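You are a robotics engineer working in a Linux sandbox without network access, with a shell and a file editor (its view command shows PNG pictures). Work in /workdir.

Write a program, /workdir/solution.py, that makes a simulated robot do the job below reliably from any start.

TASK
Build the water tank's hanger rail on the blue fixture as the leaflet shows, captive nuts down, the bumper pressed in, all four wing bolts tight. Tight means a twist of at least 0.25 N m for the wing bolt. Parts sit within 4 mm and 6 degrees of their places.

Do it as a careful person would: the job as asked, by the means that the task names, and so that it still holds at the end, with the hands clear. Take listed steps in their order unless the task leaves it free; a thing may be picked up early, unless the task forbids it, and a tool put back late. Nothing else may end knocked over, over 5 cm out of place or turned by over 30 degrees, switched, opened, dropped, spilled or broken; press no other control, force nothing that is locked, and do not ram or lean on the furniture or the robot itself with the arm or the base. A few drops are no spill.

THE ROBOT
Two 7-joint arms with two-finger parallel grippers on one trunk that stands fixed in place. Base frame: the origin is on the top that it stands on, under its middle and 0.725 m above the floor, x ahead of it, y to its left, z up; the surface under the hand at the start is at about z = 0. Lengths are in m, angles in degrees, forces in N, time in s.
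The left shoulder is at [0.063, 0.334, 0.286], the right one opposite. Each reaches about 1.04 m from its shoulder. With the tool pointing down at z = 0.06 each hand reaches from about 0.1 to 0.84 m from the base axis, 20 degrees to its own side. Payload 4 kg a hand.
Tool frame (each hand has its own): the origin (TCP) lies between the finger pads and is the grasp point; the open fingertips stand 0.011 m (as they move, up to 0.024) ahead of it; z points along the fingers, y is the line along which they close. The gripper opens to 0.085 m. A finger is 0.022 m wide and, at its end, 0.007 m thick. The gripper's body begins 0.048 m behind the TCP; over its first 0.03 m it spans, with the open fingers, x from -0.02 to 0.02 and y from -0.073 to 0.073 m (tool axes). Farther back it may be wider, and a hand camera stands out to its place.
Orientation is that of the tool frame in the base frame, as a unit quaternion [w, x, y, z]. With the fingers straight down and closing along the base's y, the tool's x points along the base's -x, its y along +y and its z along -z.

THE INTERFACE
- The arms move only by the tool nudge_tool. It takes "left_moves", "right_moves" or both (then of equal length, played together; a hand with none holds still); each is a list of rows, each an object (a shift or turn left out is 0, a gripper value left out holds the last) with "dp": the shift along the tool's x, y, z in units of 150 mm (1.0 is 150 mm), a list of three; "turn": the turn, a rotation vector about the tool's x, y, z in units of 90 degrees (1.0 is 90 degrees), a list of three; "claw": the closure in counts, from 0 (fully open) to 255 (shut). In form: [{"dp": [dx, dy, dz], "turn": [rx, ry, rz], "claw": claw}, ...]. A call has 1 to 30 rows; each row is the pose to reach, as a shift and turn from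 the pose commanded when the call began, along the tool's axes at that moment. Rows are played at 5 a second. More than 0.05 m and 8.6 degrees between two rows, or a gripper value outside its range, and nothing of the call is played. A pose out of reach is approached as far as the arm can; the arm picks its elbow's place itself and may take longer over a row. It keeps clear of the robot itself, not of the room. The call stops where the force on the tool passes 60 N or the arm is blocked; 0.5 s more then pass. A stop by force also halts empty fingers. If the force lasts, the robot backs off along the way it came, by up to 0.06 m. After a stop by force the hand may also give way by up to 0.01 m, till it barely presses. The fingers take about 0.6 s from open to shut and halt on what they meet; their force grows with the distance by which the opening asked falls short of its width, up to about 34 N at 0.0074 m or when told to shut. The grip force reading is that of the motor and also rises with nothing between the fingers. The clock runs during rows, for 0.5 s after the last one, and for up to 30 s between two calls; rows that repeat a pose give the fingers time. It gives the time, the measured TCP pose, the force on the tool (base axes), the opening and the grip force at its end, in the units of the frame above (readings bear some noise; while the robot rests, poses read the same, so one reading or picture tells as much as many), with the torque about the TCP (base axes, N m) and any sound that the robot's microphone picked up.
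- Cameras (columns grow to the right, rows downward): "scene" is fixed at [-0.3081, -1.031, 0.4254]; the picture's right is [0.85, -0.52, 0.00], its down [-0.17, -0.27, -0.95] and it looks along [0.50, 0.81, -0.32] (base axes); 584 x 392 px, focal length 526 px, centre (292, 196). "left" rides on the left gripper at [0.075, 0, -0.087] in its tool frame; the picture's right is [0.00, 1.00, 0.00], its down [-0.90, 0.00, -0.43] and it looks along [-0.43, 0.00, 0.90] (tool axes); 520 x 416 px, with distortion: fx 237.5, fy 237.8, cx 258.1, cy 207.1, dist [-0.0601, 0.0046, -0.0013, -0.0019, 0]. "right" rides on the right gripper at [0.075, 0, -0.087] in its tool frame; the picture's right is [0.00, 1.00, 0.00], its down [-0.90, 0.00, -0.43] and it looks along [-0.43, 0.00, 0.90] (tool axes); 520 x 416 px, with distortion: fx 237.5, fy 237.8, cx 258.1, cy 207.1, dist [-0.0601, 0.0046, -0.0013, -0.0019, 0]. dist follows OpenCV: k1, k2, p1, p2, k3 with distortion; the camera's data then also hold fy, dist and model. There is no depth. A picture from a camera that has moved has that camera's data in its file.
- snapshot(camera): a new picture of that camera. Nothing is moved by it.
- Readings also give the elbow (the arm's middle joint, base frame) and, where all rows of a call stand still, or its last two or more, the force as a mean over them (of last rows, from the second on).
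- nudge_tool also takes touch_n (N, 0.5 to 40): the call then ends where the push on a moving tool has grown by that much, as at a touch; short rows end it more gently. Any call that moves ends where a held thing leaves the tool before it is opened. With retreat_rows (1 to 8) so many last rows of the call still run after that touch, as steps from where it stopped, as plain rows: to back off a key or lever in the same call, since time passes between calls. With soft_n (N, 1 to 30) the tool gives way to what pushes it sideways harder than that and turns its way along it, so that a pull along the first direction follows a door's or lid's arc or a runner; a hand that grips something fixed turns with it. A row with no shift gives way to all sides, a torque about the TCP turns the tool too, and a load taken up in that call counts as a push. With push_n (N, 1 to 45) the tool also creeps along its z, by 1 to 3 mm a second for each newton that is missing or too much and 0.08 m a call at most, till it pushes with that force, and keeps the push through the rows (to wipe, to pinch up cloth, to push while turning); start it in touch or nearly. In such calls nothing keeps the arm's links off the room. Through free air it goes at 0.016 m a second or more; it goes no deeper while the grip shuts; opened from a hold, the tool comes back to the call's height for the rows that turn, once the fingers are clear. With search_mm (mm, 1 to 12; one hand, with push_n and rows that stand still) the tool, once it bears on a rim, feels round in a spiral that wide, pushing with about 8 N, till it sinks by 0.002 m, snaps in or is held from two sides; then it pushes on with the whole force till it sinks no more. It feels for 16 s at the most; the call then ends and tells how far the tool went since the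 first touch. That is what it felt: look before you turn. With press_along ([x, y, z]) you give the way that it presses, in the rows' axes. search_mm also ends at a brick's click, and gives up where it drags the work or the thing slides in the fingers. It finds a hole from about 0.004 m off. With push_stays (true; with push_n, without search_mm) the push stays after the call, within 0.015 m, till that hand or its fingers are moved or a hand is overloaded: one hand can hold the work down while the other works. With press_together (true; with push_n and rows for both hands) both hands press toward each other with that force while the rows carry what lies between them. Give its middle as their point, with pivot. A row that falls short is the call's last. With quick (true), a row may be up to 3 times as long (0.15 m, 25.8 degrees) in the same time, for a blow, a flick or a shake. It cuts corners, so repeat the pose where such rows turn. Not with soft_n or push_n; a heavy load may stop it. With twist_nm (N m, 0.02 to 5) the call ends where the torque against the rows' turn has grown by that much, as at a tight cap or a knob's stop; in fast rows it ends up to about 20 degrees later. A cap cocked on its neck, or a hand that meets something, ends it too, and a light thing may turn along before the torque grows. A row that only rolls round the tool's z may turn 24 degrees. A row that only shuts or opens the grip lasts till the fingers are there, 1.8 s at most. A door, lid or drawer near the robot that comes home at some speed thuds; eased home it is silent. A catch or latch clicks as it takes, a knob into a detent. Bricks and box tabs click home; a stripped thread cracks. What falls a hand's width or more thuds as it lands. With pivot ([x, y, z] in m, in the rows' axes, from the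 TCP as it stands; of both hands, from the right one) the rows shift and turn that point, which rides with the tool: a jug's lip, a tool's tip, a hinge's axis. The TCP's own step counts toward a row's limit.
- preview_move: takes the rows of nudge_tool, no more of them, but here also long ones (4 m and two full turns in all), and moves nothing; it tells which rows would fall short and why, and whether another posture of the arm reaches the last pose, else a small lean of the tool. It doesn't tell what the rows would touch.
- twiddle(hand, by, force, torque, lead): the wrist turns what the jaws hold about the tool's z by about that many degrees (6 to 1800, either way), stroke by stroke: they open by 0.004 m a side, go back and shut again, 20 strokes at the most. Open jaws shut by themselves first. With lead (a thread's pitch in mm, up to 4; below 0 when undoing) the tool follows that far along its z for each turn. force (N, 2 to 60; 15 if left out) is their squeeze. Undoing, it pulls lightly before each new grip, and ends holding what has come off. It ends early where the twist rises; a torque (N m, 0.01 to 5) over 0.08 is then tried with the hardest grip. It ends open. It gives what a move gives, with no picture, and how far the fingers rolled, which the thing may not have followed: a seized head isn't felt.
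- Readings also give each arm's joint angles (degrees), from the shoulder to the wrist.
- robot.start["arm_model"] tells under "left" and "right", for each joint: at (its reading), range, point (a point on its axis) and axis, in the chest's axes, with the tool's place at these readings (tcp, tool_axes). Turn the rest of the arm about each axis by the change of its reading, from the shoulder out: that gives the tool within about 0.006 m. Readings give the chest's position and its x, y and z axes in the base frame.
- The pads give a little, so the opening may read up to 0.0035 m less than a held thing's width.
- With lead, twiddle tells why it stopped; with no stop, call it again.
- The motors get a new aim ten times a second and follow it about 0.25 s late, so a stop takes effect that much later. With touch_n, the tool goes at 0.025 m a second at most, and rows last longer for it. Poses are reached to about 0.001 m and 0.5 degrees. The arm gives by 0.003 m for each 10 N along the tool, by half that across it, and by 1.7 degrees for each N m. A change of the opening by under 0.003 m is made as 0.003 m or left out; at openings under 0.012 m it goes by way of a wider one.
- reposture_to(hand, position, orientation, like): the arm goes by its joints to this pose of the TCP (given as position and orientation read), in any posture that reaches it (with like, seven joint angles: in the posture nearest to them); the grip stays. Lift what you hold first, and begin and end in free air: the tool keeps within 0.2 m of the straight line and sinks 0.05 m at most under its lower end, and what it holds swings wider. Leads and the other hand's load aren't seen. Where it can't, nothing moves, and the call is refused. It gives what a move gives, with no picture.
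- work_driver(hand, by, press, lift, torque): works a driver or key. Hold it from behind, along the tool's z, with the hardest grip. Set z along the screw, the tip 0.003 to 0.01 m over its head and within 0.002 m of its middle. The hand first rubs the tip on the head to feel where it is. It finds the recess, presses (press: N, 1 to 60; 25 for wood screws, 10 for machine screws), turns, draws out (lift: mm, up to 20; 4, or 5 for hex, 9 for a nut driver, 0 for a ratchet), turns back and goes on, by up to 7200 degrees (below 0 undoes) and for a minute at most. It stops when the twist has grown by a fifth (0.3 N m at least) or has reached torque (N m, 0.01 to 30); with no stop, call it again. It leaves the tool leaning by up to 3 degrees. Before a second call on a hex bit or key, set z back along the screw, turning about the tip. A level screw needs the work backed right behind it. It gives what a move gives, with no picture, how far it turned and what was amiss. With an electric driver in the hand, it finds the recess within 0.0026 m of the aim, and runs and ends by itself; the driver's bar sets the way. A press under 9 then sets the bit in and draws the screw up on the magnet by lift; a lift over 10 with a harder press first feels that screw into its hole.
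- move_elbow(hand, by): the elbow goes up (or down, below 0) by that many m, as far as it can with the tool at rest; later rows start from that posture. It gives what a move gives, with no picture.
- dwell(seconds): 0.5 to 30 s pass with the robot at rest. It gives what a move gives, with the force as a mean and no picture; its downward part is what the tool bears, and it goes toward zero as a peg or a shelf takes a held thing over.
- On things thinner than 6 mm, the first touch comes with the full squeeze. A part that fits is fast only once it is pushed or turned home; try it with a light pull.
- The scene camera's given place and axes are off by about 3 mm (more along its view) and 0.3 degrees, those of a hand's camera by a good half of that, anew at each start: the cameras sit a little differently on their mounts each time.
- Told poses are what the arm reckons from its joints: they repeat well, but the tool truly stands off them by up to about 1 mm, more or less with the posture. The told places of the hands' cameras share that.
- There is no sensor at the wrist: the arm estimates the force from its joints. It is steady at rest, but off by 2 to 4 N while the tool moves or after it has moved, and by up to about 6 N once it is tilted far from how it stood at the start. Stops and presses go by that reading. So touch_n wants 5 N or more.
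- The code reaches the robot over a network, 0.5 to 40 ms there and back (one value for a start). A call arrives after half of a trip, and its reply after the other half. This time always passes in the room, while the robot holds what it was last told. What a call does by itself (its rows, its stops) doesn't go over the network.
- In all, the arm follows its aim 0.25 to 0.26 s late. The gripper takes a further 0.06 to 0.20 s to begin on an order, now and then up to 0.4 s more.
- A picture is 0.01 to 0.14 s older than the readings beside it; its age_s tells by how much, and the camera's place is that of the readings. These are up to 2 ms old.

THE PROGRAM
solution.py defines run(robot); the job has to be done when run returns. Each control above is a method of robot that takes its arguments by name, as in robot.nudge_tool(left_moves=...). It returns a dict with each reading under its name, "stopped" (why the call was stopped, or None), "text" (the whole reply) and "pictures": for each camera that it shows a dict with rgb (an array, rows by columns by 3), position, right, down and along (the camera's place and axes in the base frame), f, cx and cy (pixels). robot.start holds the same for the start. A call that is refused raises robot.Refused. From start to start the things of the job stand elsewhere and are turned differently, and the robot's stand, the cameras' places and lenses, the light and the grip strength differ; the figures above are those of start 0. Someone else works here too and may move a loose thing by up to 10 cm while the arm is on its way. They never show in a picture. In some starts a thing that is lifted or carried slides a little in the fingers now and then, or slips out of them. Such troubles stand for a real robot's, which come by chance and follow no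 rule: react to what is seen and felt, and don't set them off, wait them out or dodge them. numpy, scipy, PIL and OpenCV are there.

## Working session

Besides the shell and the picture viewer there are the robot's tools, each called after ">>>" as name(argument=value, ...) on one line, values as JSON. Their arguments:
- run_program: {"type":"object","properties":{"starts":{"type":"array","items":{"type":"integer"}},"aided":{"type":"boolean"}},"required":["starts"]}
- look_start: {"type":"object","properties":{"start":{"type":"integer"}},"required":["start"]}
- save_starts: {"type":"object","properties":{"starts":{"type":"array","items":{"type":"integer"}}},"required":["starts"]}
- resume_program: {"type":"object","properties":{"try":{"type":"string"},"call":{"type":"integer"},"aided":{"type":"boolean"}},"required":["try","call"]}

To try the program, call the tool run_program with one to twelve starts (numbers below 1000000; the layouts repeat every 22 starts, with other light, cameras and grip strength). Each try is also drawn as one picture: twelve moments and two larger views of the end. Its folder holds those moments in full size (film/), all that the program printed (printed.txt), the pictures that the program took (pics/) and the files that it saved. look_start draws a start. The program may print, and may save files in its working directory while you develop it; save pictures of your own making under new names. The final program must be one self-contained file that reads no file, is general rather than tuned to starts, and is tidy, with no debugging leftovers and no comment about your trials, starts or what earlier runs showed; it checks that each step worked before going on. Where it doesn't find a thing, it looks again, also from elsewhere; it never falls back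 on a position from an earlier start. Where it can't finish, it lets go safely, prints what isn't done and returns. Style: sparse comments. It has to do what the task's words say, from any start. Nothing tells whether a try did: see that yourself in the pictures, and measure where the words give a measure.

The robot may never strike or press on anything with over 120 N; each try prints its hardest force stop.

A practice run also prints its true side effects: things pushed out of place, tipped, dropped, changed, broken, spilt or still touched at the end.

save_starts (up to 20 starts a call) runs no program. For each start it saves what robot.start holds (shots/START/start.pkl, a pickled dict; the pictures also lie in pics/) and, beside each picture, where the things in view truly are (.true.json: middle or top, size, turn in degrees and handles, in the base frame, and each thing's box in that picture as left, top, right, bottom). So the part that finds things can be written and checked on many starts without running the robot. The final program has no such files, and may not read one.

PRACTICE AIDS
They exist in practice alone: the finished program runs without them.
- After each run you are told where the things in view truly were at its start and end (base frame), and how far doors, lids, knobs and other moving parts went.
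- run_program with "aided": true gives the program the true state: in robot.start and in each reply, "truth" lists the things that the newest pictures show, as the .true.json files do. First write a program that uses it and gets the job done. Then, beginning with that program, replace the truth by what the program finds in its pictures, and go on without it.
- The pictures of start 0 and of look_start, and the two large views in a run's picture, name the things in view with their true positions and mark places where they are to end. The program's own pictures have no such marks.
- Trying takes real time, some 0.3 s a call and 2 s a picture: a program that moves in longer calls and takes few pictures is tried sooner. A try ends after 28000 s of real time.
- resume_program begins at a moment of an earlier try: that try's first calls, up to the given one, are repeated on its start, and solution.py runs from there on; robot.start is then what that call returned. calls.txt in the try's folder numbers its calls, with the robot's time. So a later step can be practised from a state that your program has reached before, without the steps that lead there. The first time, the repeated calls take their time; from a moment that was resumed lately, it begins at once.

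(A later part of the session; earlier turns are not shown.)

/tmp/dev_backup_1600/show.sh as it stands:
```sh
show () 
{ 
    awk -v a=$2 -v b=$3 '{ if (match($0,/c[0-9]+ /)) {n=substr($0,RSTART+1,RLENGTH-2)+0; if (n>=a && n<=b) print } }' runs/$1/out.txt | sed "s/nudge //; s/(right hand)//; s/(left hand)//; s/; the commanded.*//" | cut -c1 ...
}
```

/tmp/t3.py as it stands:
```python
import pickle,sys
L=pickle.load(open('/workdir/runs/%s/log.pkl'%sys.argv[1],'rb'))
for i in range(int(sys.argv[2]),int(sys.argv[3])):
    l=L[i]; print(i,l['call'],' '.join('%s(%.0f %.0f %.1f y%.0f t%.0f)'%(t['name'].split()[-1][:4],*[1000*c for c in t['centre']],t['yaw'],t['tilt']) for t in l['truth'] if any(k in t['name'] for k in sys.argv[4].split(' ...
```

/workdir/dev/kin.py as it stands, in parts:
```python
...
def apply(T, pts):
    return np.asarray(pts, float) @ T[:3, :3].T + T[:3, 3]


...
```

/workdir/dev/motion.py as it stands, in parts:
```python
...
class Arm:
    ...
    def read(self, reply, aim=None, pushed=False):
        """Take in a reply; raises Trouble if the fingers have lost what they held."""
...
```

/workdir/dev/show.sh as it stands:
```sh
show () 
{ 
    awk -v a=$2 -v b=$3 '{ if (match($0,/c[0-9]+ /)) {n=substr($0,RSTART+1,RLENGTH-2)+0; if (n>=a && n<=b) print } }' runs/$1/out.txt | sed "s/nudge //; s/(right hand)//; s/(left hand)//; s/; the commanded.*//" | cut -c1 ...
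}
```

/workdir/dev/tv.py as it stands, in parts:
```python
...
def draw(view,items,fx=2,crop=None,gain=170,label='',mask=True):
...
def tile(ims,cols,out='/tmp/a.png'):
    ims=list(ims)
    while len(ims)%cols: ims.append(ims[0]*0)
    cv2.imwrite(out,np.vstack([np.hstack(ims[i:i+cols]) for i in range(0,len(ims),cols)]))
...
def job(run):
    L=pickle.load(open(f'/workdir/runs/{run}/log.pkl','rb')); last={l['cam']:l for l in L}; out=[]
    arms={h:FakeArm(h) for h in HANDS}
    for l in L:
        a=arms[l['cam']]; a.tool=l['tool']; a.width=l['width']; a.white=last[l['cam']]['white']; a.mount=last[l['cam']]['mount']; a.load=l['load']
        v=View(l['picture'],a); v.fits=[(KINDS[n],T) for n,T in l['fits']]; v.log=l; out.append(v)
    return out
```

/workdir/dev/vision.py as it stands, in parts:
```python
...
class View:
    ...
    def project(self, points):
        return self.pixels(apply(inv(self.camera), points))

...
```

```bash
cd /workdir; . dev/show.sh; python3 /tmp/t3.py 046_start121 90 101 bolt,bush,bracket,pad,rail,plate | cut -c1-520; show 046_start121 1160 1222 170 | cut -c1-170
```

```text
90 487 plat(210 -49 37.0 y-90 t0) plat(210 -320 37.0 y-90 t0) plat(210 -140 37.0 y-90 t0) plat(210 -230 37.0 y-90 t0) rail(210 -185 40.0 y-90 t0) pad(210 -95 53.0 y-90 t0) brac(210 -275 74.0 y-90 t0) pad(210 -275 53.0 y-90 t0) brac(210 -94 74.0 y-90 t0) bush(211 -321 61.0 y-135 t0) bush(210 -230 61.0 y-70 t0) bush(210 -49 61.0 y-113 t0) bush(210 -140 61.0 y-75 t0) bolt(210 -320 73.0 y0 t0) bolt(210 -230 73.0 y30 t0) bolt(210 -140 73.0 y-15 t0)
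91 490 plat(210 -49 37.0 y-90 t0) plat(210 -320 37.0 y-90 t0) plat(210 -140 37.0 y-90 t0) plat(210 -230 37.0 y-90 t0) rail(210 -185 40.0 y-90 t0) pad(210 -95 53.0 y-90 t0) brac(210 -275 74.0 y-90 t0) pad(210 -275 53.0 y-90 t0) brac(210 -94 74.0 y-90 t0) bush(211 -321 61.0 y-135 t0) bush(210 -230 61.0 y-70 t0) bush(210 -49 61.0 y-113 t0) bush(210 -140 61.0 y-75 t0) bolt(210 -320 73.0 y0 t0) bolt(210 -230 73.0 y30 t0) bolt(210 -140 73.0 y-15 t0)
92 496 plat(210 -49 37.0 y-90 t0) plat(210 -320 37.0 y-90 t0) plat(210 -140 37.0 y-90 t0) plat(210 -230 37.0 y-90 t0) rail(210 -185 40.0 y-90 t0) pad(210 -95 53.0 y-90 t0) brac(210 -275 74.0 y-90 t0) pad(210 -275 53.0 y-90 t0) brac(210 -94 74.0 y-90 t0) bush(211 -321 61.0 y-135 t0) bush(210 -230 61.0 y-70 t0) bush(210 -49 61.0 y-113 t0) bush(210 -140 61.0 y-75 t0) bolt(210 -320 73.0 y0 t0) bolt(210 -230 73.0 y30 t0) bolt(210 -140 73.0 y-15 t0)
93 499 plat(210 -49 37.0 y-90 t0) plat(210 -320 37.0 y-90 t0) plat(210 -140 37.0 y-90 t0) plat(210 -230 37.0 y-90 t0) rail(210 -185 40.0 y-90 t0) pad(210 -95 53.0 y-90 t0) brac(210 -275 74.0 y-90 t0) pad(210 -275 53.0 y-90 t0) brac(210 -94 74.0 y-90 t0) bush(211 -321 61.0 y-135 t0) bush(210 -230 61.0 y-70 t0) bush(210 -49 61.0 y-113 t0) bush(210 -140 61.0 y-75 t0) bolt(210 -320 73.0 y0 t0) bolt(210 -230 73.0 y30 t0) bolt(210 -140 73.0 y-15 t0)
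94 584 plat(210 -49 37.0 y-89 t0) plat(210 -320 37.0 y-90 t0) plat(211 -140 37.0 y-90 t0) plat(210 -230 37.0 y-90 t0) rail(210 -185 40.0 y-90 t0) pad(210 -95 53.0 y-90 t0) brac(209 -275 74.0 y-90 t0) pad(209 -275 53.0 y-90 t0) brac(210 -95 74.0 y-90 t0) bush(210 -320 61.0 y-135 t0) bush(210 -230 61.0 y-66 t0) bush(211 -49 60.0 y-103 t0) bush(210 -140 60.0 y-82 t0) bolt(210 -320 73.0 y0 t0) bolt(210 -230 73.0 y30 t0) bolt(211 -140 64.0 y-55 t0)
95 587 plat(210 -49 37.0 y-89 t0) plat(210 -320 37.0 y-90 t0) plat(211 -140 37.0 y-90 t0) plat(210 -230 37.0 y-90 t0) rail(210 -185 40.0 y-90 t0) pad(210 -95 53.0 y-90 t0) brac(209 -275 74.0 y-90 t0) pad(209 -275 53.0 y-90 t0) brac(210 -95 74.0 y-90 t0) bush(210 -320 61.0 y-135 t0) bush(210 -230 61.0 y-66 t0) bush(211 -49 60.0 y-103 t0) bush(210 -140 60.0 y-82 t0) bolt(210 -320 73.0 y0 t0) bolt(210 -230 73.0 y30 t0) bolt(211 -140 64.0 y-55 t0)
96 672 plat(211 -49 37.0 y-89 t0) plat(210 -320 37.0 y-90 t0) plat(211 -140 37.0 y-90 t0) plat(210 -230 37.0 y-90 t0) rail(210 -185 40.0 y-90 t0) pad(210 -95 53.0 y-90 t0) brac(209 -275 74.0 y-90 t0) pad(209 -275 53.0 y-90 t0) brac(210 -95 74.0 y-90 t0) bush(210 -320 60.0 y-135 t0) bush(210 -230 60.0 y-66 t0) bush(211 -49 60.0 y-103 t0) bush(210 -140 60.0 y-82 t0) bolt(210 -320 73.0 y0 t0) bolt(210 -230 64.0 y-5 t0) bolt(211 -140 64.0 y-55 t0)
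97 675 plat(211 -49 37.0 y-89 t0) plat(210 -320 37.0 y-90 t0) plat(211 -140 37.0 y-90 t0) plat(210 -230 37.0 y-90 t0) rail(210 -185 40.0 y-90 t0) pad(210 -95 53.0 y-90 t0) brac(209 -275 74.0 y-90 t0) pad(209 -275 53.0 y-90 t0) brac(210 -95 74.0 y-90 t0) bush(210 -320 60.0 y-135 t0) bush(210 -230 60.0 y-66 t0) bush(211 -49 60.0 y-103 t0) bush(210 -140 60.0 y-82 t0) bolt(210 -320 73.0 y0 t0) bolt(210 -230 64.0 y-5 t0) bolt(211 -140 64.0 y-55 t0)
98 758 plat(211 -50 38.0 y-92 t2) plat(208 -321 46.0 y-90 t2) plat(210 -140 41.0 y-90 t2) plat(211 -231 43.0 y-92 t2) rail(210 -186 45.0 y-90 t2) pad(209 -95 55.0 y-90 t2) brac(209 -274 81.0 y-90 t2) pad(210 -275 60.0 y-90 t2) brac(209 -94 76.0 y-90 t2) bush(209 -320 69.0 y-133 t2) bush(210 -230 66.0 y-69 t2) bush(210 -50 61.0 y-102 t2) bush(210 -140 64.0 y-76 t2) bolt(208 -320 81.0 y-9 t2) bolt(211 -230 70.0 y-7 t2) bolt(210 -140 67.0 y-53 t2)
99 761 plat(211 -50 38.0 y-92 t2) plat(208 -321 46.0 y-90 t2) plat(210 -140 41.0 y-90 t2) plat(211 -231 43.0 y-92 t2) rail(210 -186 45.0 y-90 t2) pad(209 -95 55.0 y-90 t2) brac(209 -274 81.0 y-90 t2) pad(210 -275 60.0 y-90 t2) brac(209 -94 76.0 y-90 t2) bush(209 -320 69.0 y-133 t2) bush(210 -230 66.0 y-69 t2) bush(210 -50 61.0 y-102 t2) bush(210 -140 64.0 y-76 t2) bolt(208 -320 81.0 y-9 t2) bolt(211 -230 70.0 y-7 t2) bolt(210 -140 67.0 y-53 t2)
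100 768 plat(211 -50 38.0 y-92 t2) plat(208 -321 46.0 y-90 t2) plat(210 -140 41.0 y-90 t2) plat(211 -231 43.0 y-92 t2) rail(210 -186 45.0 y-90 t2) pad(209 -95 55.0 y-90 t2) brac(209 -274 81.0 y-90 t2) pad(210 -275 60.0 y-90 t2) brac(209 -94 76.0 y-90 t2) bush(209 -320 69.0 y-133 t2) bush(210 -230 66.0 y-69 t2) bush(210 -50 61.0 y-102 t2) bush(210 -140 64.0 y-76 t2) bolt(208 -320 81.0 y-9 t2) bolt(211 -230 70.0 y-7 t2) bolt(210 -140 67.0 y-53 t2)
  c1160 t2925 l  p[210.1, -321.1, 109.9] f[-0.0, 2.0, -1.0] m[-0.23, -0.35, -0.04] w48.1 g0  
  c1161 t2929 l  p[210.2, -319.5, 105.7] f[1.0, 1.0, -2.0] m[-0.33, -0.05, -0.3] w48.1 g0  
  c1162 t2930 l  p[212.0, -320.3, 110.3] f[1.0, 1.0, -2.0] m[-0.33, -0.22, -0.13] w48.1 g0  
  c1163 t2931 l  p[210.4, -320.7, 109.8] f[0.0, 0.0, -0.0] m[-0.27, -0.21, -0.13] w48.1 g0  
  c1164 t2932 l  p[210.5, -320.8, 109.9] f[1.0, 0.0, -1.0] m[-0.24, -0.22, -0.13] w4.3 g27  
  c1165 t2938 l {'twist_nm': 0.4, 'push_n': 4} p[210.3, -320.1, 109.1] f[2.0, 2.0, 4.0] m[0.01, 0.0, -0.06] w4.3 g27  
  c1166 t2939 l  p[210.0, -320.1, 108.9] f[2.0, -0.0, 0.0] m[-0.06, 0.0, -0.1] w48.1 g0  
  c1167 t2943 l  p[210.5, -320.2, 105.6] f[2.0, 1.0, -2.0] m[-0.26, -0.11, -0.23] w48.1 g0  
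  c1168 t2944 l  p[210.6, -320.5, 110.2] f[1.0, -1.0, 1.0] m[0.15, -0.17, -0.2] w48.1 g0  
  c1169 t2945 l  p[211.1, -320.1, 108.6] f[0.0, 0.0, -0.0] m[-0.13, -0.2, -0.23] w48.1 g0  
  c1170 t2946 l  p[211.0, -320.0, 108.3] f[-0.0, -0.0, -0.0] m[-0.07, -0.26, -0.17] w4.3 g27  
  c1171 t2950 l {'twist_nm': 0.4, 'push_n': 4} p[211.1, -320.9, 108.0] f[1.0, 2.0, 0.0] m[-0.45, -0.18, -0.3] w4.3 g26 STOP stopped in row 6 : the torque grew by the amou
  c1172 t2952 l  p[211.1, -320.9, 108.0] f[-2.0, -1.0, -1.0] m[-0.2, -0.32, 0.3] w4.9 g27  
* [c1172 p180] twist 0.3000 (211.1 -320.9 108.0|-31.1 t179.8) (210.8 -320.2 68.0|-27.7 t0.0)
  c1173 t2952 l  p[211.1, -320.9, 108.0] f[-2.0, -0.0, -1.0] m[-0.22, -0.33, 0.26] w4.9 g27  
  c1174 t2954 l {'twist_nm': 0.4, 'push_n': 4} p[210.9, -321.3, 107.9] f[-1.0, -1.0, -0.0] m[0.0, -0.16, 0.6] w8.1 g29 STOP stopped in row 3 : the torque grew by the amou
  c1175 t2955 l  p[211.0, -321.4, 108.0] f[0.0, -1.0, -2.0] m[0.08, -0.21, 0.41] w10.0 g30  
* [c1175 p180] twist 0.4100 (211.0 -321.4 108.0|-75.9 t179.9) (210.8 -320.2 67.8|-71.2 t0.0)
  c1176 t2956 l  p[211.0, -321.4, 108.0] f[-0.0, -1.0, -1.0] m[0.09, -0.18, 0.44] w10.0 g30  
  c1177 t2957 l  p[211.0, -321.4, 108.0] f[-0.0, 0.0, -1.0] m[-0.07, -0.2, -0.18] w24.8 g0  
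  c1178 t2958 l  p[211.3, -320.1, 110.6] f[0.0, 0.0, -0.0] m[-0.27, -0.27, -0.15] w24.8 g0  
  c1179 t2959 l  p[210.8, -320.1, 110.6] f[-2.0, -0.0, 0.0] m[-0.38, -0.39, 0.57] w10.8 g30  
  c1180 t2960 l  p[211.5, -320.0, 110.5] f[0.0, 1.0, 1.0] m[-0.41, -0.06, -0.06] w24.3 g0  
  c1181 t2961 l  p[211.3, -320.3, 112.6] f[-1.0, -0.0, 1.0] m[-0.01, -0.39, -0.21] w24.3 g0  
  c1182 t2962 l  p[210.7, -320.2, 112.7] f[-1.0, -1.0, -0.0] m[-0.13, -0.16, 0.41] w11.1 g30  
  c1183 t2963 l  p[210.7, -320.2, 112.7] f[1.0, -2.0, 0.0] m[0.12, -0.07, -0.15] w25.1 g0  
  c1184 t2964 l  p[210.5, -320.2, 114.8] f[0.0, -1.0, -0.0] m[0.09, -0.2, -0.13] w25.1 g0  
  c1185 t2965 l  p[210.4, -320.1, 114.7] f[-1.0, -1.0, -1.0] m[0.08, -0.44, 0.57] w11.9 g30  
  c1186 t2966 l  p[210.4, -320.1, 114.7] f[-1.0, -1.0, 0.0] m[-0.02, -0.44, -0.14] w24.8 g0  
  c1187 t2967 l  p[210.6, -320.3, 117.0] f[0.0, -0.0, -1.0] m[-0.17, -0.29, -0.23] w24.8 g0  
  c1188 t2968 l  p[210.6, -320.3, 116.9] f[0.0, -0.0, -1.0] m[-0.17, -0.29, -0.23] w34.8 g0  
  c1189 t2969 l  p[211.3, -319.8, 140.7] f[-1.0, -1.0, -0.0] m[-0.2, -0.36, -0.08] w34.8 g0  
* [c1189 p180] TROUBLE the fingers missed the wings of a bolt
  c1190 t2970 l  p[211.2, -319.8, 140.3] f[-1.0, -1.0, -1.0] m[-0.21, -0.36, -0.08] w20.0 g0  
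  c1191 t2975 repos l  p[210.7, -320.2, 147.7] f[1.0, -0.0, -1.0] m[-0.04, -0.1, -0.21] w20.0 g0  
  c1192 t2976 l  p[211.2, -320.5, 146.8] f[2.0, -0.0, -2.0] m[0.01, -0.17, -0.08] w20.0 g0  
  c1193 t2977 l  p[211.3, -320.4, 145.4] f[0.0, -1.0, -2.0] m[0.13, -0.26, -0.05] w20.0 g0  
  c1195 t2979 l  p[210.4, -320.2, 145.8] f[1.0, 1.0, -1.0] m[-0.12, -0.1, 0.0] w20.0 g0  
  c1196 t2980 l  p[210.5, -320.1, 145.8] f[1.0, 1.0, -1.0] m[-0.13, -0.09, 0.01] w20.0 g0  
* [c1197 p182] wings (210.6 -320.9 70.8|-61.0 t0.1) 0.5754
  c1198 t2982 l  p[210.6, -319.7, 145.7] f[1.0, 0.0, -1.0] m[-0.15, -0.18, -0.22] w20.0 g0  
  c1199 t2983 l  p[210.8, -320.0, 145.4] f[0.0, -0.0, -1.0] m[0.06, -0.22, -0.15] w20.0 g0  
  c1200 t2985 l {'touch_n': 10} p[211.2, -319.6, 117.0] f[0.0, 1.0, -2.0] m[-0.16, -0.39, -0.15] w20.0 g0  
  c1201 t2986 l  p[210.2, -320.4, 117.6] f[-1.0, 1.0, 2.0] m[-0.31, -0.26, -0.11] w0.0 g20  
  c1202 t2987 l  p[210.8, -319.6, 116.2] f[1.0, 1.0, -0.0] m[-0.33, -0.09, -0.18] w20.0 g0  
  c1203 t2988 l  p[210.8, -320.0, 142.4] f[0.0, -1.0, -1.0] m[0.05, -0.38, -0.12] w20.0 g0  
* [c1203 p182] TROUBLE the fingers missed the wings of a bolt
  c1204 t2989 l  p[210.8, -319.9, 142.3] f[1.0, -1.0, -1.0] m[0.03, -0.36, -0.13] w20.0 g0  
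  c1205 t2992 repos l  p[210.8, -319.8, 146.3] f[1.0, -0.0, -2.0] m[-0.14, -0.16, -0.07] w20.0 g0  
  c1206 t2993 l  p[211.0, -320.1, 146.8] f[0.0, 0.0, -2.0] m[-0.23, -0.25, -0.11] w20.0 g0  
  c1207 t2994 l  p[210.8, -320.2, 145.4] f[0.0, 1.0, -1.0] m[-0.3, -0.29, -0.09] w20.0 g0  
  c1209 t2996 l  p[210.6, -320.0, 145.8] f[0.0, 0.0, -0.0] m[-0.25, -0.15, -0.09] w20.0 g0  
  c1210 t2997 l  p[210.6, -320.0, 145.7] f[0.0, 0.0, 0.0] m[-0.26, -0.14, -0.07] w20.0 g0  
* [c1211 p184] wings (210.3 -320.7 71.0|-61.7 t0.3) 0.5090
  c1212 t2999 l  p[210.7, -320.2, 145.5] f[0.0, 0.0, -1.0] m[-0.15, -0.08, -0.07] w20.0 g0  
  c1213 t3000 l  p[210.5, -320.3, 145.7] f[0.0, 0.0, -1.0] m[-0.15, -0.09, -0.06] w20.0 g0  
  c1214 t3002 l {'touch_n': 10} p[210.9, -320.0, 116.2] f[-1.0, 1.0, -1.0] m[-0.01, -0.37, 0.23] w20.0 g0  
  c1215 t3003 l  p[210.4, -320.3, 116.4] f[-2.0, -1.0, -1.0] m[0.04, -0.38, 0.15] w4.1 g26  
  c1216 t3004 l {'twist_nm': 0.4, 'push_n': 4} p[212.0, -320.6, 117.7] f[-0.0, 2.0, 1.0] m[-0.09, -0.18, -0.11] w0.0 g24 STOP stopped in row 2 : the held thing left the t
  c1217 t3006 l  p[211.1, -321.2, 117.7] f[1.0, 1.0, -0.0] m[-0.22, -0.1, 0.05] w0.0 g24  
* [c1217 p184] twist 0.0500 (211.1 -321.2 117.7|-80.5 t179.8) (210.8 -320.2 75.8|-75.5 t0.0)
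  c1218 t3006 l  p[211.2, -321.3, 117.7] f[1.0, 1.0, -1.0] m[-0.24, -0.1, 0.04] w0.0 g25  
  c1219 t3007 l  p[211.1, -321.3, 117.5] f[2.0, 1.0, -0.0] m[-0.22, 0.09, 0.01] w20.0 g0  
  c1220 t3008 l  p[211.0, -320.9, 142.6] f[0.0, -1.0, 0.0] m[0.12, -0.38, -0.13] w20.0 g0  
* [c1220 p184] TROUBLE the fingers missed the wings of a bolt
  c1221 t3009 l  p[211.1, -320.8, 142.2] f[0.0, -1.0, -0.0] m[0.12, -0.39, -0.12] w20.0 g0  
  c1222 t3012 repos l  p[254.3, -84.6, 371.7] f[-0.0, 1.0, -2.0] m[-0.37, -0.14, -0.01] w20.0 g0  
```

```bash
cd /workdir; . dev/show.sh; show 046_start121 676 758 150 | grep "twist_nm\|^\*\|heard" | cut -c1-150;  show 046_start121 746 757 150; grep -n "thud" runs/04[3-6]*/out.txt | cut -c1-200
```

```text
  c680 t1340 l {'twist_nm': 0.4, 'push_n': 4} p[211.0, -49.5, 118.6] f[1.0, 2.0, 3.0] m[-0.1, -0.1, -0.12] w4.3 g27  
  c686 t1353 l {'twist_nm': 0.4, 'push_n': 4} p[211.3, -49.4, 117.1] f[0.0, 2.0, 4.0] m[-0.21, -0.76, -0.01] w4.3 g27  
  c692 t1369 l {'twist_nm': 0.4, 'push_n': 4} p[210.2, -49.8, 116.6] f[-3.0, 2.0, 3.0] m[-0.27, -0.2, 0.0] w4.3 g26  
  c697 t1382 l {'twist_nm': 0.4, 'push_n': 4} p[210.7, -49.6, 115.5] f[1.0, 2.0, 3.0] m[-0.22, -0.1, -0.06] w4.3 g27  
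  c703 t1399 l {'twist_nm': 0.4, 'push_n': 4} p[210.2, -49.5, 115.3] f[1.0, -0.0, 4.0] m[0.15, -0.1, 0.02] w4.3 g26  
  c709 t1414 l {'twist_nm': 0.4, 'push_n': 4} p[210.2, -49.9, 114.6] f[0.0, 1.0, 2.0] m[-0.15, -0.09, 0.06] w4.3 g27  
  c715 t1427 l {'twist_nm': 0.4, 'push_n': 4} p[210.2, -49.7, 114.3] f[0.0, 2.0, 3.0] m[-0.09, -0.21, 0.03] w4.3 g27  
  c720 t1442 l {'twist_nm': 0.4, 'push_n': 4} p[210.8, -49.4, 112.6] f[0.0, 1.0, 3.0] m[-0.36, -0.19, 0.04] w4.3 g27  
  c726 t1457 l {'twist_nm': 0.4, 'push_n': 4} p[209.8, -49.9, 113.0] f[0.0, 3.0, 4.0] m[-0.28, -0.05, 0.01] w4.3 g27  
  c732 t1476 l {'twist_nm': 0.4, 'push_n': 4} p[209.8, -49.8, 112.4] f[-4.0, 3.0, 5.0] m[-0.35, -0.38, -0.12] w4.3 g27  
  c738 t1495 l {'twist_nm': 0.4, 'push_n': 4} p[210.0, -49.2, 111.9] f[-1.0, 2.0, 3.0] m[-0.53, -0.28, -0.08] w4.3 g26  
  c744 t1508 l {'twist_nm': 0.4, 'push_n': 4} p[210.1, -50.6, 110.0] f[-1.0, -0.0, 4.0] m[-0.27, -0.02, -0.03] w4.3 g27  
  c750 t1520 l {'twist_nm': 0.4, 'push_n': 4} p[212.0, -47.6, 109.0] f[-0.0, 2.0, 0.0] m[-0.41, -0.14, -0.25] w4.3 g27 STOP stopped in row 8 : the tor
* [c751 p97] twist 0.5700 (212.3 -47.7 109.1|-123.8 t179.7) (210.2 -49.6 68.8|-120.2 t0.0)
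  c746 t1513 l  p[210.8, -49.6, 108.4] f[-1.0, 0.0, 0.0] m[-0.01, -0.28, -0.01] w48.1 g0  
  c747 t1514 l  p[210.1, -49.3, 109.7] f[0.0, -1.0, -1.0] m[-0.05, -0.24, -0.28] w48.1 g0  
  c748 t1515 l  p[210.6, -50.1, 110.3] f[-1.0, 1.0, -1.0] m[-0.23, -0.48, -0.07] w48.1 g0  
  c749 t1516 l  p[210.5, -49.8, 110.2] f[-1.0, 2.0, -1.0] m[-0.17, -0.4, -0.01] w4.3 g27  
  c750 t1520 l {'twist_nm': 0.4, 'push_n': 4} p[212.0, -47.6, 109.0] f[-0.0, 2.0, 0.0] m[-0.41, -0.14, -0.25] w4.3 g27 STOP stopped in row 8 : the tor
  c751 t1522 l  p[212.3, -47.7, 109.1] f[-1.0, 1.0, 0.0] m[-0.54, -0.45, 0.57] w5.7 g28  
* [c751 p97] twist 0.5700 (212.3 -47.7 109.1|-123.8 t179.7) (210.2 -49.6 68.8|-120.2 t0.0)
  c752 t1522 l  p[212.0, -47.6, 108.9] f[-0.0, 2.0, -0.0] m[-0.52, -0.29, 0.03] w20.0 g0  
  c753 t1524 l  p[212.3, -47.3, 142.5] f[0.0, 1.0, -1.0] m[-0.24, -0.37, -0.15] w20.0 g0  
  c754 t1524 l  p[212.3, -47.4, 142.4] f[0.0, 1.0, -1.0] m[-0.25, -0.37, -0.12] w20.0 g0  
  c755 t1532 repos l  p[210.6, -320.5, 147.3] f[1.0, -0.0, 0.0] m[-0.05, -0.12, -0.03] w20.0 g0  
  c756 t1533 l  p[210.8, -320.4, 147.3] f[-1.0, 1.0, 0.0] m[-0.29, -0.46, 0.06] w20.0 g0  
  c757 t1534 l  p[210.7, -320.4, 147.3] f[-1.0, 1.0, 0.0] m[-0.3, -0.47, 0.07] w20.0 g0  
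runs/043_start115/out.txt:323:  heard key 'thud'
runs/043_start115/out.txt:324:  c476 t1679 nudge r  p[366.2, -398.9, 129.8] f[-4.0, -4.0, 1.0] m[0.37, 0.14, 0.6] w59.7 g0  heard: thud
runs/043_start115/out.txt:384:  c538 t1827 nudge r  p[287.1, -494.0, 129.7] f[-4.0, -6.0, -0.0] m[-0.2, -0.02, 0.09] w42.9 g0  heard: thud
runs/043_start115/out.txt:874:  c1301 t4229 nudge r  p[366.6, 140.3, 129.4] f[-3.0, -4.0, 0.0] m[0.44, -0.31, 0.81] w42.6 g0  heard: thud
runs/043_start116/out.txt:268:  heard key 'thud'
runs/043_start116/out.txt:269:  c430 t1515 nudge l  p[414.8, 351.2, 130.3] f[1.0, -1.0, 1.0] m[0.05, -0.35, -0.02] w59.7 g0  heard: thud
runs/043_start116/out.txt:394:  c558 t1890 nudge l  p[321.6, 451.5, 129.8] f[0.0, -0.0, -1.0] m[-0.19, -0.36, 0.12] w42.2 g0  heard: thud|hardest press of base, trunk or arm so far: 55 N
runs/046_start124/out.txt:675:  c631 t1336 nudge r {'twist_nm': 0.4, 'push_n': 4} p[210.7, 258.8, 113.0] f[-0.0, -2.0, 5.0] m[0.12, -0.12, -0.04] w4.4 g27  heard: thud, thud, thud, thud
```

```bash
cd /workdir; cat dev/tv.py | head -70; grep -h "wings" runs/04[3-6]*/out.txt | grep -v TROUBLE | awk '{print $NF}' | sort -n | tr '\n' ' '; grep "wings\|found" runs/046_start124/out.txt runs/046_start129/out.txt | cut -c1-160
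```

```text
"""offline harness for the vision code"""
import pickle, json, sys, time
src="".join(open(f"/workdir/dev/{n}.py").read() for n in ("kin","solids","shapes","vision","search","plan"))
exec(src)
class FakeArm:
    def __init__(s,name): s.name=name; s.white=None; s.mount=np.eye(4); s.load=[]
def load(run):
    L=pickle.load(open(f'/workdir/runs/{run}/log.pkl','rb'))
    arms={h:FakeArm(h) for h in HANDS}; out=[]
    for l in L:
        if isinstance(l,tuple):
            p=l[2]; cam=l[1]
            if cam=='scene': out.append(None); continue
            a=arms[cam]
            if len(l)>4: a.tool,_,a.width=l[4][cam]
            else:
                u,_,vt=np.linalg.svd(np.array([p[k] for k in ('right','down','along')],float).T)
                a.tool=pose(p['position'],u@vt)@inv(CAMERA); a.width=0.085
        else:
            a=arms[l['cam']]; a.tool=l['tool']; a.width=l['width']; p=l['picture']
        out.append(View(p,a))
    return out
def truth(s):
    th={}
    for c in ['scene','right','left']:
        for t in json.load(open(f'/workdir/shots/{s}/pics/000_{c}.true.json'))['things']: th[(t['name'],tuple(t['centre']))]=t
    return list(th.values())
def draw(view,items,fx=2,crop=None,gain=170,label='',mask=True):
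    a=np.clip(view.rgb[:,:,::-1]*gain,0,255)
    if mask: a=a+(1-view.clear[...,None])*np.array([40,0,0])
    a=np.ascontiguousarray(cv2.resize(np.clip(a,0,255).astype(np.uint8),None,fx=fx,fy=fx,interpolation=cv2.INTER_CUBIC))
    for kind,T in items:
        _,uv,out=view.outline(kind,inv(view.camera)@T)
        for u in (uv+0.5)*fx-0.5: cv2.circle(a,(int(round(u[0]*16)),int(round(u[1]*16))),12,(0,255,0),-1,cv2.LINE_AA,4)
    if crop is not None:
        c,w,h=crop
        a=cv2.getRectSubPix(a,(int(w*fx),int(h*fx)),(float(c[0]*fx),float(c[1]*fx)))
    cv2.putText(a,label,(5,15),0,0.5,(0,255,255),1)
    return a
def tile(ims,cols,out='/tmp/a.png'):
    ims=list(ims)
    while len(ims)%cols: ims.append(ims[0]*0)
    cv2.imwrite(out,np.vstack([np.hstack(ims[i:i+cols]) for i in range(0,len(ims),cols)]))
def fmt(T): return '(%.1f %.1f %.1f | %.1f t%.1f)'%(*(T[:3,3]*1000),wrap(yaw_of(T)+90,180)-90,tilt_of(T))
def calibrated(run):
    V=load(run)
    c=[(spot(FIXTURE,v,0,(0.18,-0.22),(0.24,0.25),1),v) for v in V[:2]]
    (sc,T),v=max(((a[0],v) for a,v in c if a),key=lambda a:a[0][0])
    T,met,n=fit(FIXTURE,T,[v],(5,5,0,0,0,5))
    calibrate(V[6:10],T); W,_=calibrate(V[10:14],T)
    return V,W
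def nearest(th,name,T):
    c=[t for t in th if name in t['name']]
    if not c: return '?'
    t=min(c,key=lambda t:np.hypot(*(np.array(t['centre'][:2])-T[:2,3])))
    d=(T[:2,3]-t['centre'][:2])*1000
    return '[%.1f %.1f %.1f]'%(*d,wrap(yaw_of(T)-t['yaw'],180)) if np.hypot(*d)<15 else '[-]'
KINDS = {k.name:k for k in [FIXTURE, RACK, BOARD, BLOCK, LEAFLET, PLATE, RAIL, BUMPER, PAD, BRACKET, BUSH, BOLT]}
KINDS['anchor plate']=PLATE
def note(*a): print(*a)
def job(run):
    L=pickle.load(open(f'/workdir/runs/{run}/log.pkl','rb')); last={l['cam']:l for l in L}; out=[]
    arms={h:FakeArm(h) for h in HANDS}
    for l in L:
        a=arms[l['cam']]; a.tool=l['tool']; a.width=l['width']; a.white=last[l['cam']]['white']; a.mount=last[l['cam']]['mount']; a.load=l['load']
        v=View(l['picture'],a); v.fits=[(KINDS[n],T) for n,T in l['fits']]; v.log=l; out.append(v)
    return out
0.2261 0.4015 0.5090 0.5354 0.5363 0.5609 0.5613 0.5684 0.5754 0.5897 0.5946 0.6079 0.6129 0.6183 0.6294 0.6370 0.6400 0.6605 0.6637 0.6695 0.6700 0.6770 0.6777 0.6800 0.6823 0.6835 0.6836 0.6910 0.7039 0.7050 0.7054 0.7079 0.7092 0.7095 0.7286 0.7349 0.7419 0.7440 0.7719 0.8262 runs/046_start124/out.txt:* [c113 p26] found plate (91.7 609.3 25.2|88.3 t0.0) met 0.92 views 3 truth-est[0.3 0.7 -0.5 y-0 t0]
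runs/046_start124/out.txt:* [c518 p95] wings (210.7 168.9 77.2|74.9 t0.3) 0.7050
runs/046_start124/out.txt:* [c599 p97] wings (210.0 259.0 75.6|71.2 t0.3) 0.6400
runs/046_start124/out.txt:* [c685 p99] wings (210.4 78.5 77.2|56.7 t0.2) 0.6800
runs/046_start124/out.txt:* [c764 p101] wings (210.4 350.9 73.5|-25.2 t0.1) 0.2261
runs/046_start124/out.txt:* [c787 p107] found wing bolt (206.2 483.2 11.9|83.0 t108.2) met 0.57 views 3 truth-est[-0.5 0.1 -0.4 y-1 t110]
runs/046_start124/out.txt:* [c807 p113] found wing bolt (207.7 483.1 9.7|82.9 t111.5) met 0.54 views 3 truth-est[-2.1 0.2 1.5 y-1 t110]
runs/046_start124/out.txt:* [c817 p116] found wing bolt (472.5 530.4 14.5|-47.2 t64.1) met 0.23 views 3 truth-est[-275.9 -47.2 0.7 y-51 t110]
runs/046_start124/out.txt:* [c827 p119] found wing bolt (496.0 570.3 24.4|-133.3 t40.7) met 0.17 views 3 truth-est[-298.2 -85.9 -7.6 y35 t110]
runs/046_start124/out.txt:* [c852 p125] found wing bolt (207.1 483.1 13.0|82.5 t117.5) met 0.57 views 3 truth-est[-1.7 0.2 -2.3 y-0 t110]
runs/046_start124/out.txt:* [c872 p131] found wing bolt (170.6 165.7 17.7|-175.7 t87.8) met 0.53 views 3 truth-est[39.4 9.2 46.5 y38 t0]
runs/046_start124/out.txt:* [c894 p137] found wing bolt (173.5 257.8 17.4|157.2 t80.9) met 0.51 views 3 truth-est[36.5 7.1 47.4 y51 t0]
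runs/046_start124/out.txt:* [c904 p140] found wing bolt (173.6 162.3 17.0|150.6 t74.5) met 0.58 views 3 truth-est[36.4 12.5 48.3 y71 t0]
runs/046_start124/out.txt:* [c917 p143] found wing bolt (172.4 213.2 13.4|-62.8 t86.1) met 0.53 views 3 truth-est[37.3 41.8 50.9 y-89 t0]
runs/046_start124/out.txt:* [c938 p149] found wing bolt (497.0 675.7 17.1|157.6 t100.6) met 0.21 views 3 truth-est[-295.4 -186.8 -5.0 y-76 t110]
runs/046_start124/out.txt:* [c948 p152] found wing bolt (490.1 596.9 24.0|106.8 t162.5) met 0.23 views 3 truth-est[-287.6 -112.8 -15.7 y-25 t110]
runs/046_start124/out.txt:* [c991 p164] found wing bolt (175.4 168.6 19.3|-100.9 t70.7) met 0.58 views 3 truth-est[35.0 -3.3 46.4 y-37 t0]
runs/046_start124/out.txt:* [c1020 p172] found wing bolt (168.9 -397.8 14.3|164.1 t70.6) met 0.36 views 2 truth-est[35.4 477.9 51.4 y32 t0]
runs/046_start124/out.txt:* [c1042 p178] found wing bolt (173.3 163.9 11.9|-176.8 t88.2) met 0.59 views 3 truth-est[36.6 11.1 52.3 y39 t0]
runs/046_start124/out.txt:* [c1063 p184] found wing bolt (175.2 204.2 18.1|97.0 t72.9) met 0.58 views 3 truth-est[35.1 -29.5 47.4 y-55 t0]
runs/046_start124/out.txt:* [c1076 p187] found wing bolt (173.2 213.2 12.4|-7.2 t85.9) met 0.52 views 3 truth-est[36.7 41.9 51.9 y35 t0]
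runs/046_start124/out.txt:* [c1087 p190] found wing bolt (172.6 163.7 12.8|172.1 t86.0) met 0.56 views 3 truth-est[37.2 11.3 51.6 y50 t0]
runs/046_start124/out.txt:* [c1113 p196] found wing bolt (175.8 218.5 23.6|122.3 t64.3) met 0.55 views 3 truth-est[34.6 -44.0 42.6 y-80 t0]
runs/046_start124/out.txt:* [c1124 p199] found wing bolt (175.2 204.2 17.4|98.2 t72.9) met 0.52 views 3 truth-est[35.1 -29.4 48.1 y-56 t0]
runs/046_start129/out.txt:* [c362 p72] found bush (209.6 -321.6 61.7|51.0 t0.0) met 0.84 views 3 truth-est[0.4 0.6 2.8 y-81 t7]
runs/046_start129/out.txt:* [c555 p114] found wing bolt (209.7 -49.7 76.7|-14.5 t0.0) met 0.64 views 3 truth-est[1.3 -90.3 1.3 y-1 t0]
runs/046_start129/out.txt:* [c565 p117] found wing bolt (170.4 -140.4 15.6|-8.7 t87.2) met 0.51 views 3 truth-est[40.3 -4.6 57.7 y-6 t0]
runs/046_start129/out.txt:* [c595 p125] wings (209.9 -138.1 77.1|164.1 t0.4) 0.6910
runs/046_start129/out.txt:* [c681 p127] wings (210.4 -229.9 79.2|-153.5 t0.2) 0.7349
runs/046_start129/out.txt:* [c764 p129] wings (210.0 -49.4 79.0|-15.7 t0.1) 0.7092
runs/046_start129/out.txt:* [c850 p131] wings (209.2 -319.2 78.0|179.4 t0.1) 0.6823
```

```bash
cd /workdir; cat > /tmp/v1.py <<'E'
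exec(open('/workdir/dev/tv.py').read())
ims=[]
for run,ps in (('046_start121',(117,118,119)),('046_start124',(105,106,107))):
    V=job(run)
    for p in ps:
        v=V[p]; k,T=v.fits[-1]
        ims.append(draw(v,[(k,T)],3,(v.project(apply(T,k.middle)),140,110),label=str(p),mask=False))
tile(ims,3)
E
python3 /tmp/v1.py; cat dev/vision.py | sed -n 1,135p
```

```text
# ---------------------------------------------------------------- pictures

BOX_WIRE = np.array([np.roll((t, a, b), k) for t in np.linspace(-1, 1, 9)
                     for a in (-1, 1) for b in (-1, 1) for k in range(3)])


class View:
    """A hand camera's picture, with where it was taken from and what the robot hides in it."""

    def __init__(self, picture, arm):
        rgb = picture['rgb'].astype(np.float32)
        if arm.white is None:
            upper = rgb[:len(rgb) // 2].reshape(-1, 3)
            arm.white = np.median(upper[upper.mean(1) >= np.median(upper.mean(1))], 0)
        self.rgb = rgb / arm.white
        self.soft = cv2.GaussianBlur(2 * self.rgb - self.rgb.mean(2, keepdims=True), (0, 0), 0.6)
        self.field = edge_field(self.soft).astype(np.float32)
        u, _, vt = np.linalg.svd(np.array([picture[k] for k in ('right', 'down', 'along')], float).T)
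        self.told = pose(picture['position'], u @ vt)
        self.arm, self.tool = arm, arm.tool
        self.focal = np.array([picture['f'], picture.get('fy', picture['f'])])
        self.centre = np.array([picture['cx'], picture['cy']])
        self.lens = picture.get('dist', np.zeros(5))
        hidden = self.shade(moved(self.tool, finger_boxes(arm.width), 0.001) + moved(np.eye(4), POLE, 0.004))
        self.clear = np.pad(1 - hidden[3:-3, 3:-3], 3)
        self.blocks = []

    @property
    def camera(self):
        return self.told @ self.arm.mount

    def pixels(self, points):
        """Where points in the camera's frame show."""
        xy = np.clip(points[..., :2] / np.maximum(points[..., 2:], 0.005), -2, 2)
        x, y = xy[..., 0], xy[..., 1]
        k1, k2, p1, p2, k3 = self.lens
        r2 = x * x + y * y
        k = 1 + r2 * (k1 + r2 * (k2 + r2 * k3))
        bent = np.stack([x * k + 2 * p1 * x * y + p2 * (r2 + 2 * x * x),
                         y * k + 2 * p2 * x * y + p1 * (r2 + 2 * y * y)], -1)
        return bent * self.focal + self.centre

    def project(self, points):
        return self.pixels(apply(inv(self.camera), points))

    def shade(self, boxes):
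        """Where in the picture these boxes show."""
        mask = np.zeros(self.rgb.shape[:2], np.float32)
        for B, half in boxes:
            wire = apply(inv(self.camera) @ B, BOX_WIRE * half)
            wire = wire[wire[:, 2] > 0.01]
            if len(wire) > 2:
                cv2.fillConvexPoly(mask, cv2.convexHull(np.round(self.pixels(wire)).astype(np.int32)), 1)
        return mask

    def among(self, boxes):
        """The same view, knowing that these boxes hide what lies in or behind them."""
        view = copy.copy(self)
        view.blocks = moved(inv(self.camera), boxes, -0.0012)
        return view

    @staticmethod
    def pick(image, uv, way=cv2.INTER_LINEAR):
        if not uv.size:
            return np.zeros(uv.shape[:-1] + image.shape[2:])
        grid = uv.reshape(-1, uv.shape[-2], 2).astype(np.float32)
        parts = [cv2.remap(image, grid[k:k + 30000], None, way) for k in range(0, len(grid), 30000)]
        return np.concatenate(parts).reshape(uv.shape[:-1] + image.shape[2:])

    def outline(self, kind, C):
        """The edges of a thing at C (camera frame) that show: places, pixels and outward directions."""
        edges = placed(C, kind.edges)
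        first, second = (np.einsum('na,na->n', edges[:, k], edges[:, 0]) < 0 for k in (1, 2))
        shown = np.where(edges[:, 3, 0] > 0, first, first != second) & (edges[:, 0, 2] > 0.03)
        edges, places = edges[shown], kind.edges[shown, 0]
        own = moved(C, kind.boxes, -0.0015)
        enter, leave = crossings(np.zeros(3), edges[:, 0], *stack(own + self.blocks))
        passed = np.where(np.arange(enter.shape[1]) < len(own), leave, enter)
        shown = ~((enter < leave) & (enter > 0) & (passed < 1)).any(1)
        edges, places = edges[shown], places[shown]
        uv = self.pixels(edges[:, 0])
        along = self.pixels(edges[:, 0] + 0.001 * np.cross(edges[:, 1], edges[:, 2])) - uv
        out = along[:, ::-1] * (1, -1) / (np.linalg.norm(along, axis=1)[:, None] + 1e-9)
        out *= np.sign(((self.pixels(edges[:, 0] + 0.001 * edges[:, 2]) - uv) * out).sum(1))[:, None]
        free = self.pick(self.clear, uv[:, None] + out[:, None] * np.array([[-2], [0], [2]])).min(1, initial=1) > 0.99
        return places[free], uv[free], out[free]

    def match(self, kind, C, reach):
        """For each edge that shows, the nearest strong step in the picture and how much it counts."""
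        places, uv, out = self.outline(kind, C)
        offsets = np.arange(-reach - 1, reach + 1.01, 0.5)
        profile = self.pick(self.soft, uv[:, None] + out[:, None] * offsets[:, None], cv2.INTER_CUBIC)
        step = np.linalg.norm(profile[:, 2:] - profile[:, :-2], axis=2)
        peak = (step[:, 1:-1] >= step[:, :-2]) & (step[:, 1:-1] > step[:, 2:])
        best = (np.sqrt(step[:, 1:-1]) * peak * np.exp(-0.5 * (offsets[2:-2] / reach) ** 2)).argmax(1)
        rows = np.arange(len(best))
        a, b, c = (step[rows, best + k] for k in range(3))
        off = offsets[best + 2] + np.clip(0.25 * (a - c) / np.minimum(a - 2 * b + c, -1e-6), -0.5, 0.5)
        contrast = b / (profile[rows, best + 2].mean(1) + 0.15)
        return places, uv + out * off[:, None], out, peak[rows, best] * ramp(contrast, 0.04, 0.2)

    def plan(self, z, low, high, size):
        """The picture laid flat at height z: colours, where they are seen, and the grid's places."""
        x, y = np.meshgrid(np.arange(low[0], high[0], size), np.arange(low[1], high[1], size))
        places = np.stack([x, y, np.full_like(x, z)], -1)
        uv = self.project(places)
        return self.pick(self.rgb, uv), self.pick(self.clear, uv), places


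def fit_edges(kind, views, relate, count, reaches):
    """Fit `count` unknowns, each about 0 +- 1; relate(x) gives the thing in each camera's frame.

    Returns them, the share of the shown edges that were met, and how many edges show.
    """
    x = np.zeros(count + 1)
    for reach in reaches:
        found = [view.match(kind, C, reach) for view, C in zip(views, relate(x[:-1]))]
        trust = np.concatenate([f[3] for f in found])
        if len(trust) < 8:
            return x[:-1], 0.0, len(trust)

        def misses(x):
            return np.concatenate([((view.pixels(apply(C, places)) - uv) * out).sum(1) + 0.3 * x[-1]
                                   for view, C, (places, uv, out, _) in zip(views, relate(x[:-1]), found)])

        miss = misses(x)
        share = min(1.0, 150 / len(trust))
        J = np.stack([(misses(x + 0.01 * e) - miss) / 0.01 for e in np.eye(len(x))], 1)
        step = np.zeros(len(x))
        for _ in range(4):
            weight = share * trust / (1 + ((miss + J @ step) / (0.3 * reach)) ** 2)
            step = -np.linalg.solve(J.T @ (J * weight[:, None]) + np.eye(len(x)), J.T @ (weight * miss) + x)
        x = x + step
```

View /tmp/a.png

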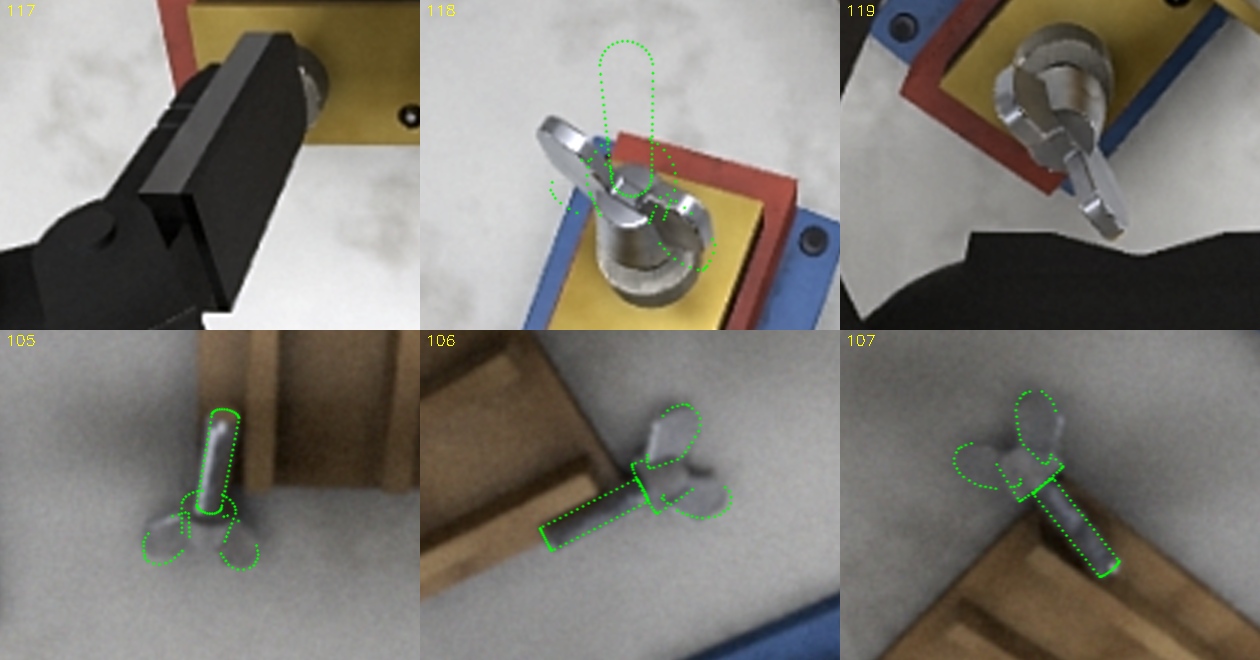

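```bash
cd /workdir; cat > /tmp/v1.py <<'E'
exec(open('/workdir/dev/tv.py').read())
ims=[]
for run,ps in (('046_start121',(153,154,155)),('046_start124',(176,177,178))):
    V=job(run)
    for p in ps:
        v=V[p]; k,T=[f for f in v.fits if abs(f[1][0,3]-0.173)<0.006][0]
        ims.append(draw(v,[(k,T)],3,(v.project(apply(T,k.middle)),140,110),label=str(p),mask=False))
tile(ims,3)
E
python3 /tmp/v1.py
```

```text
(no output)
```

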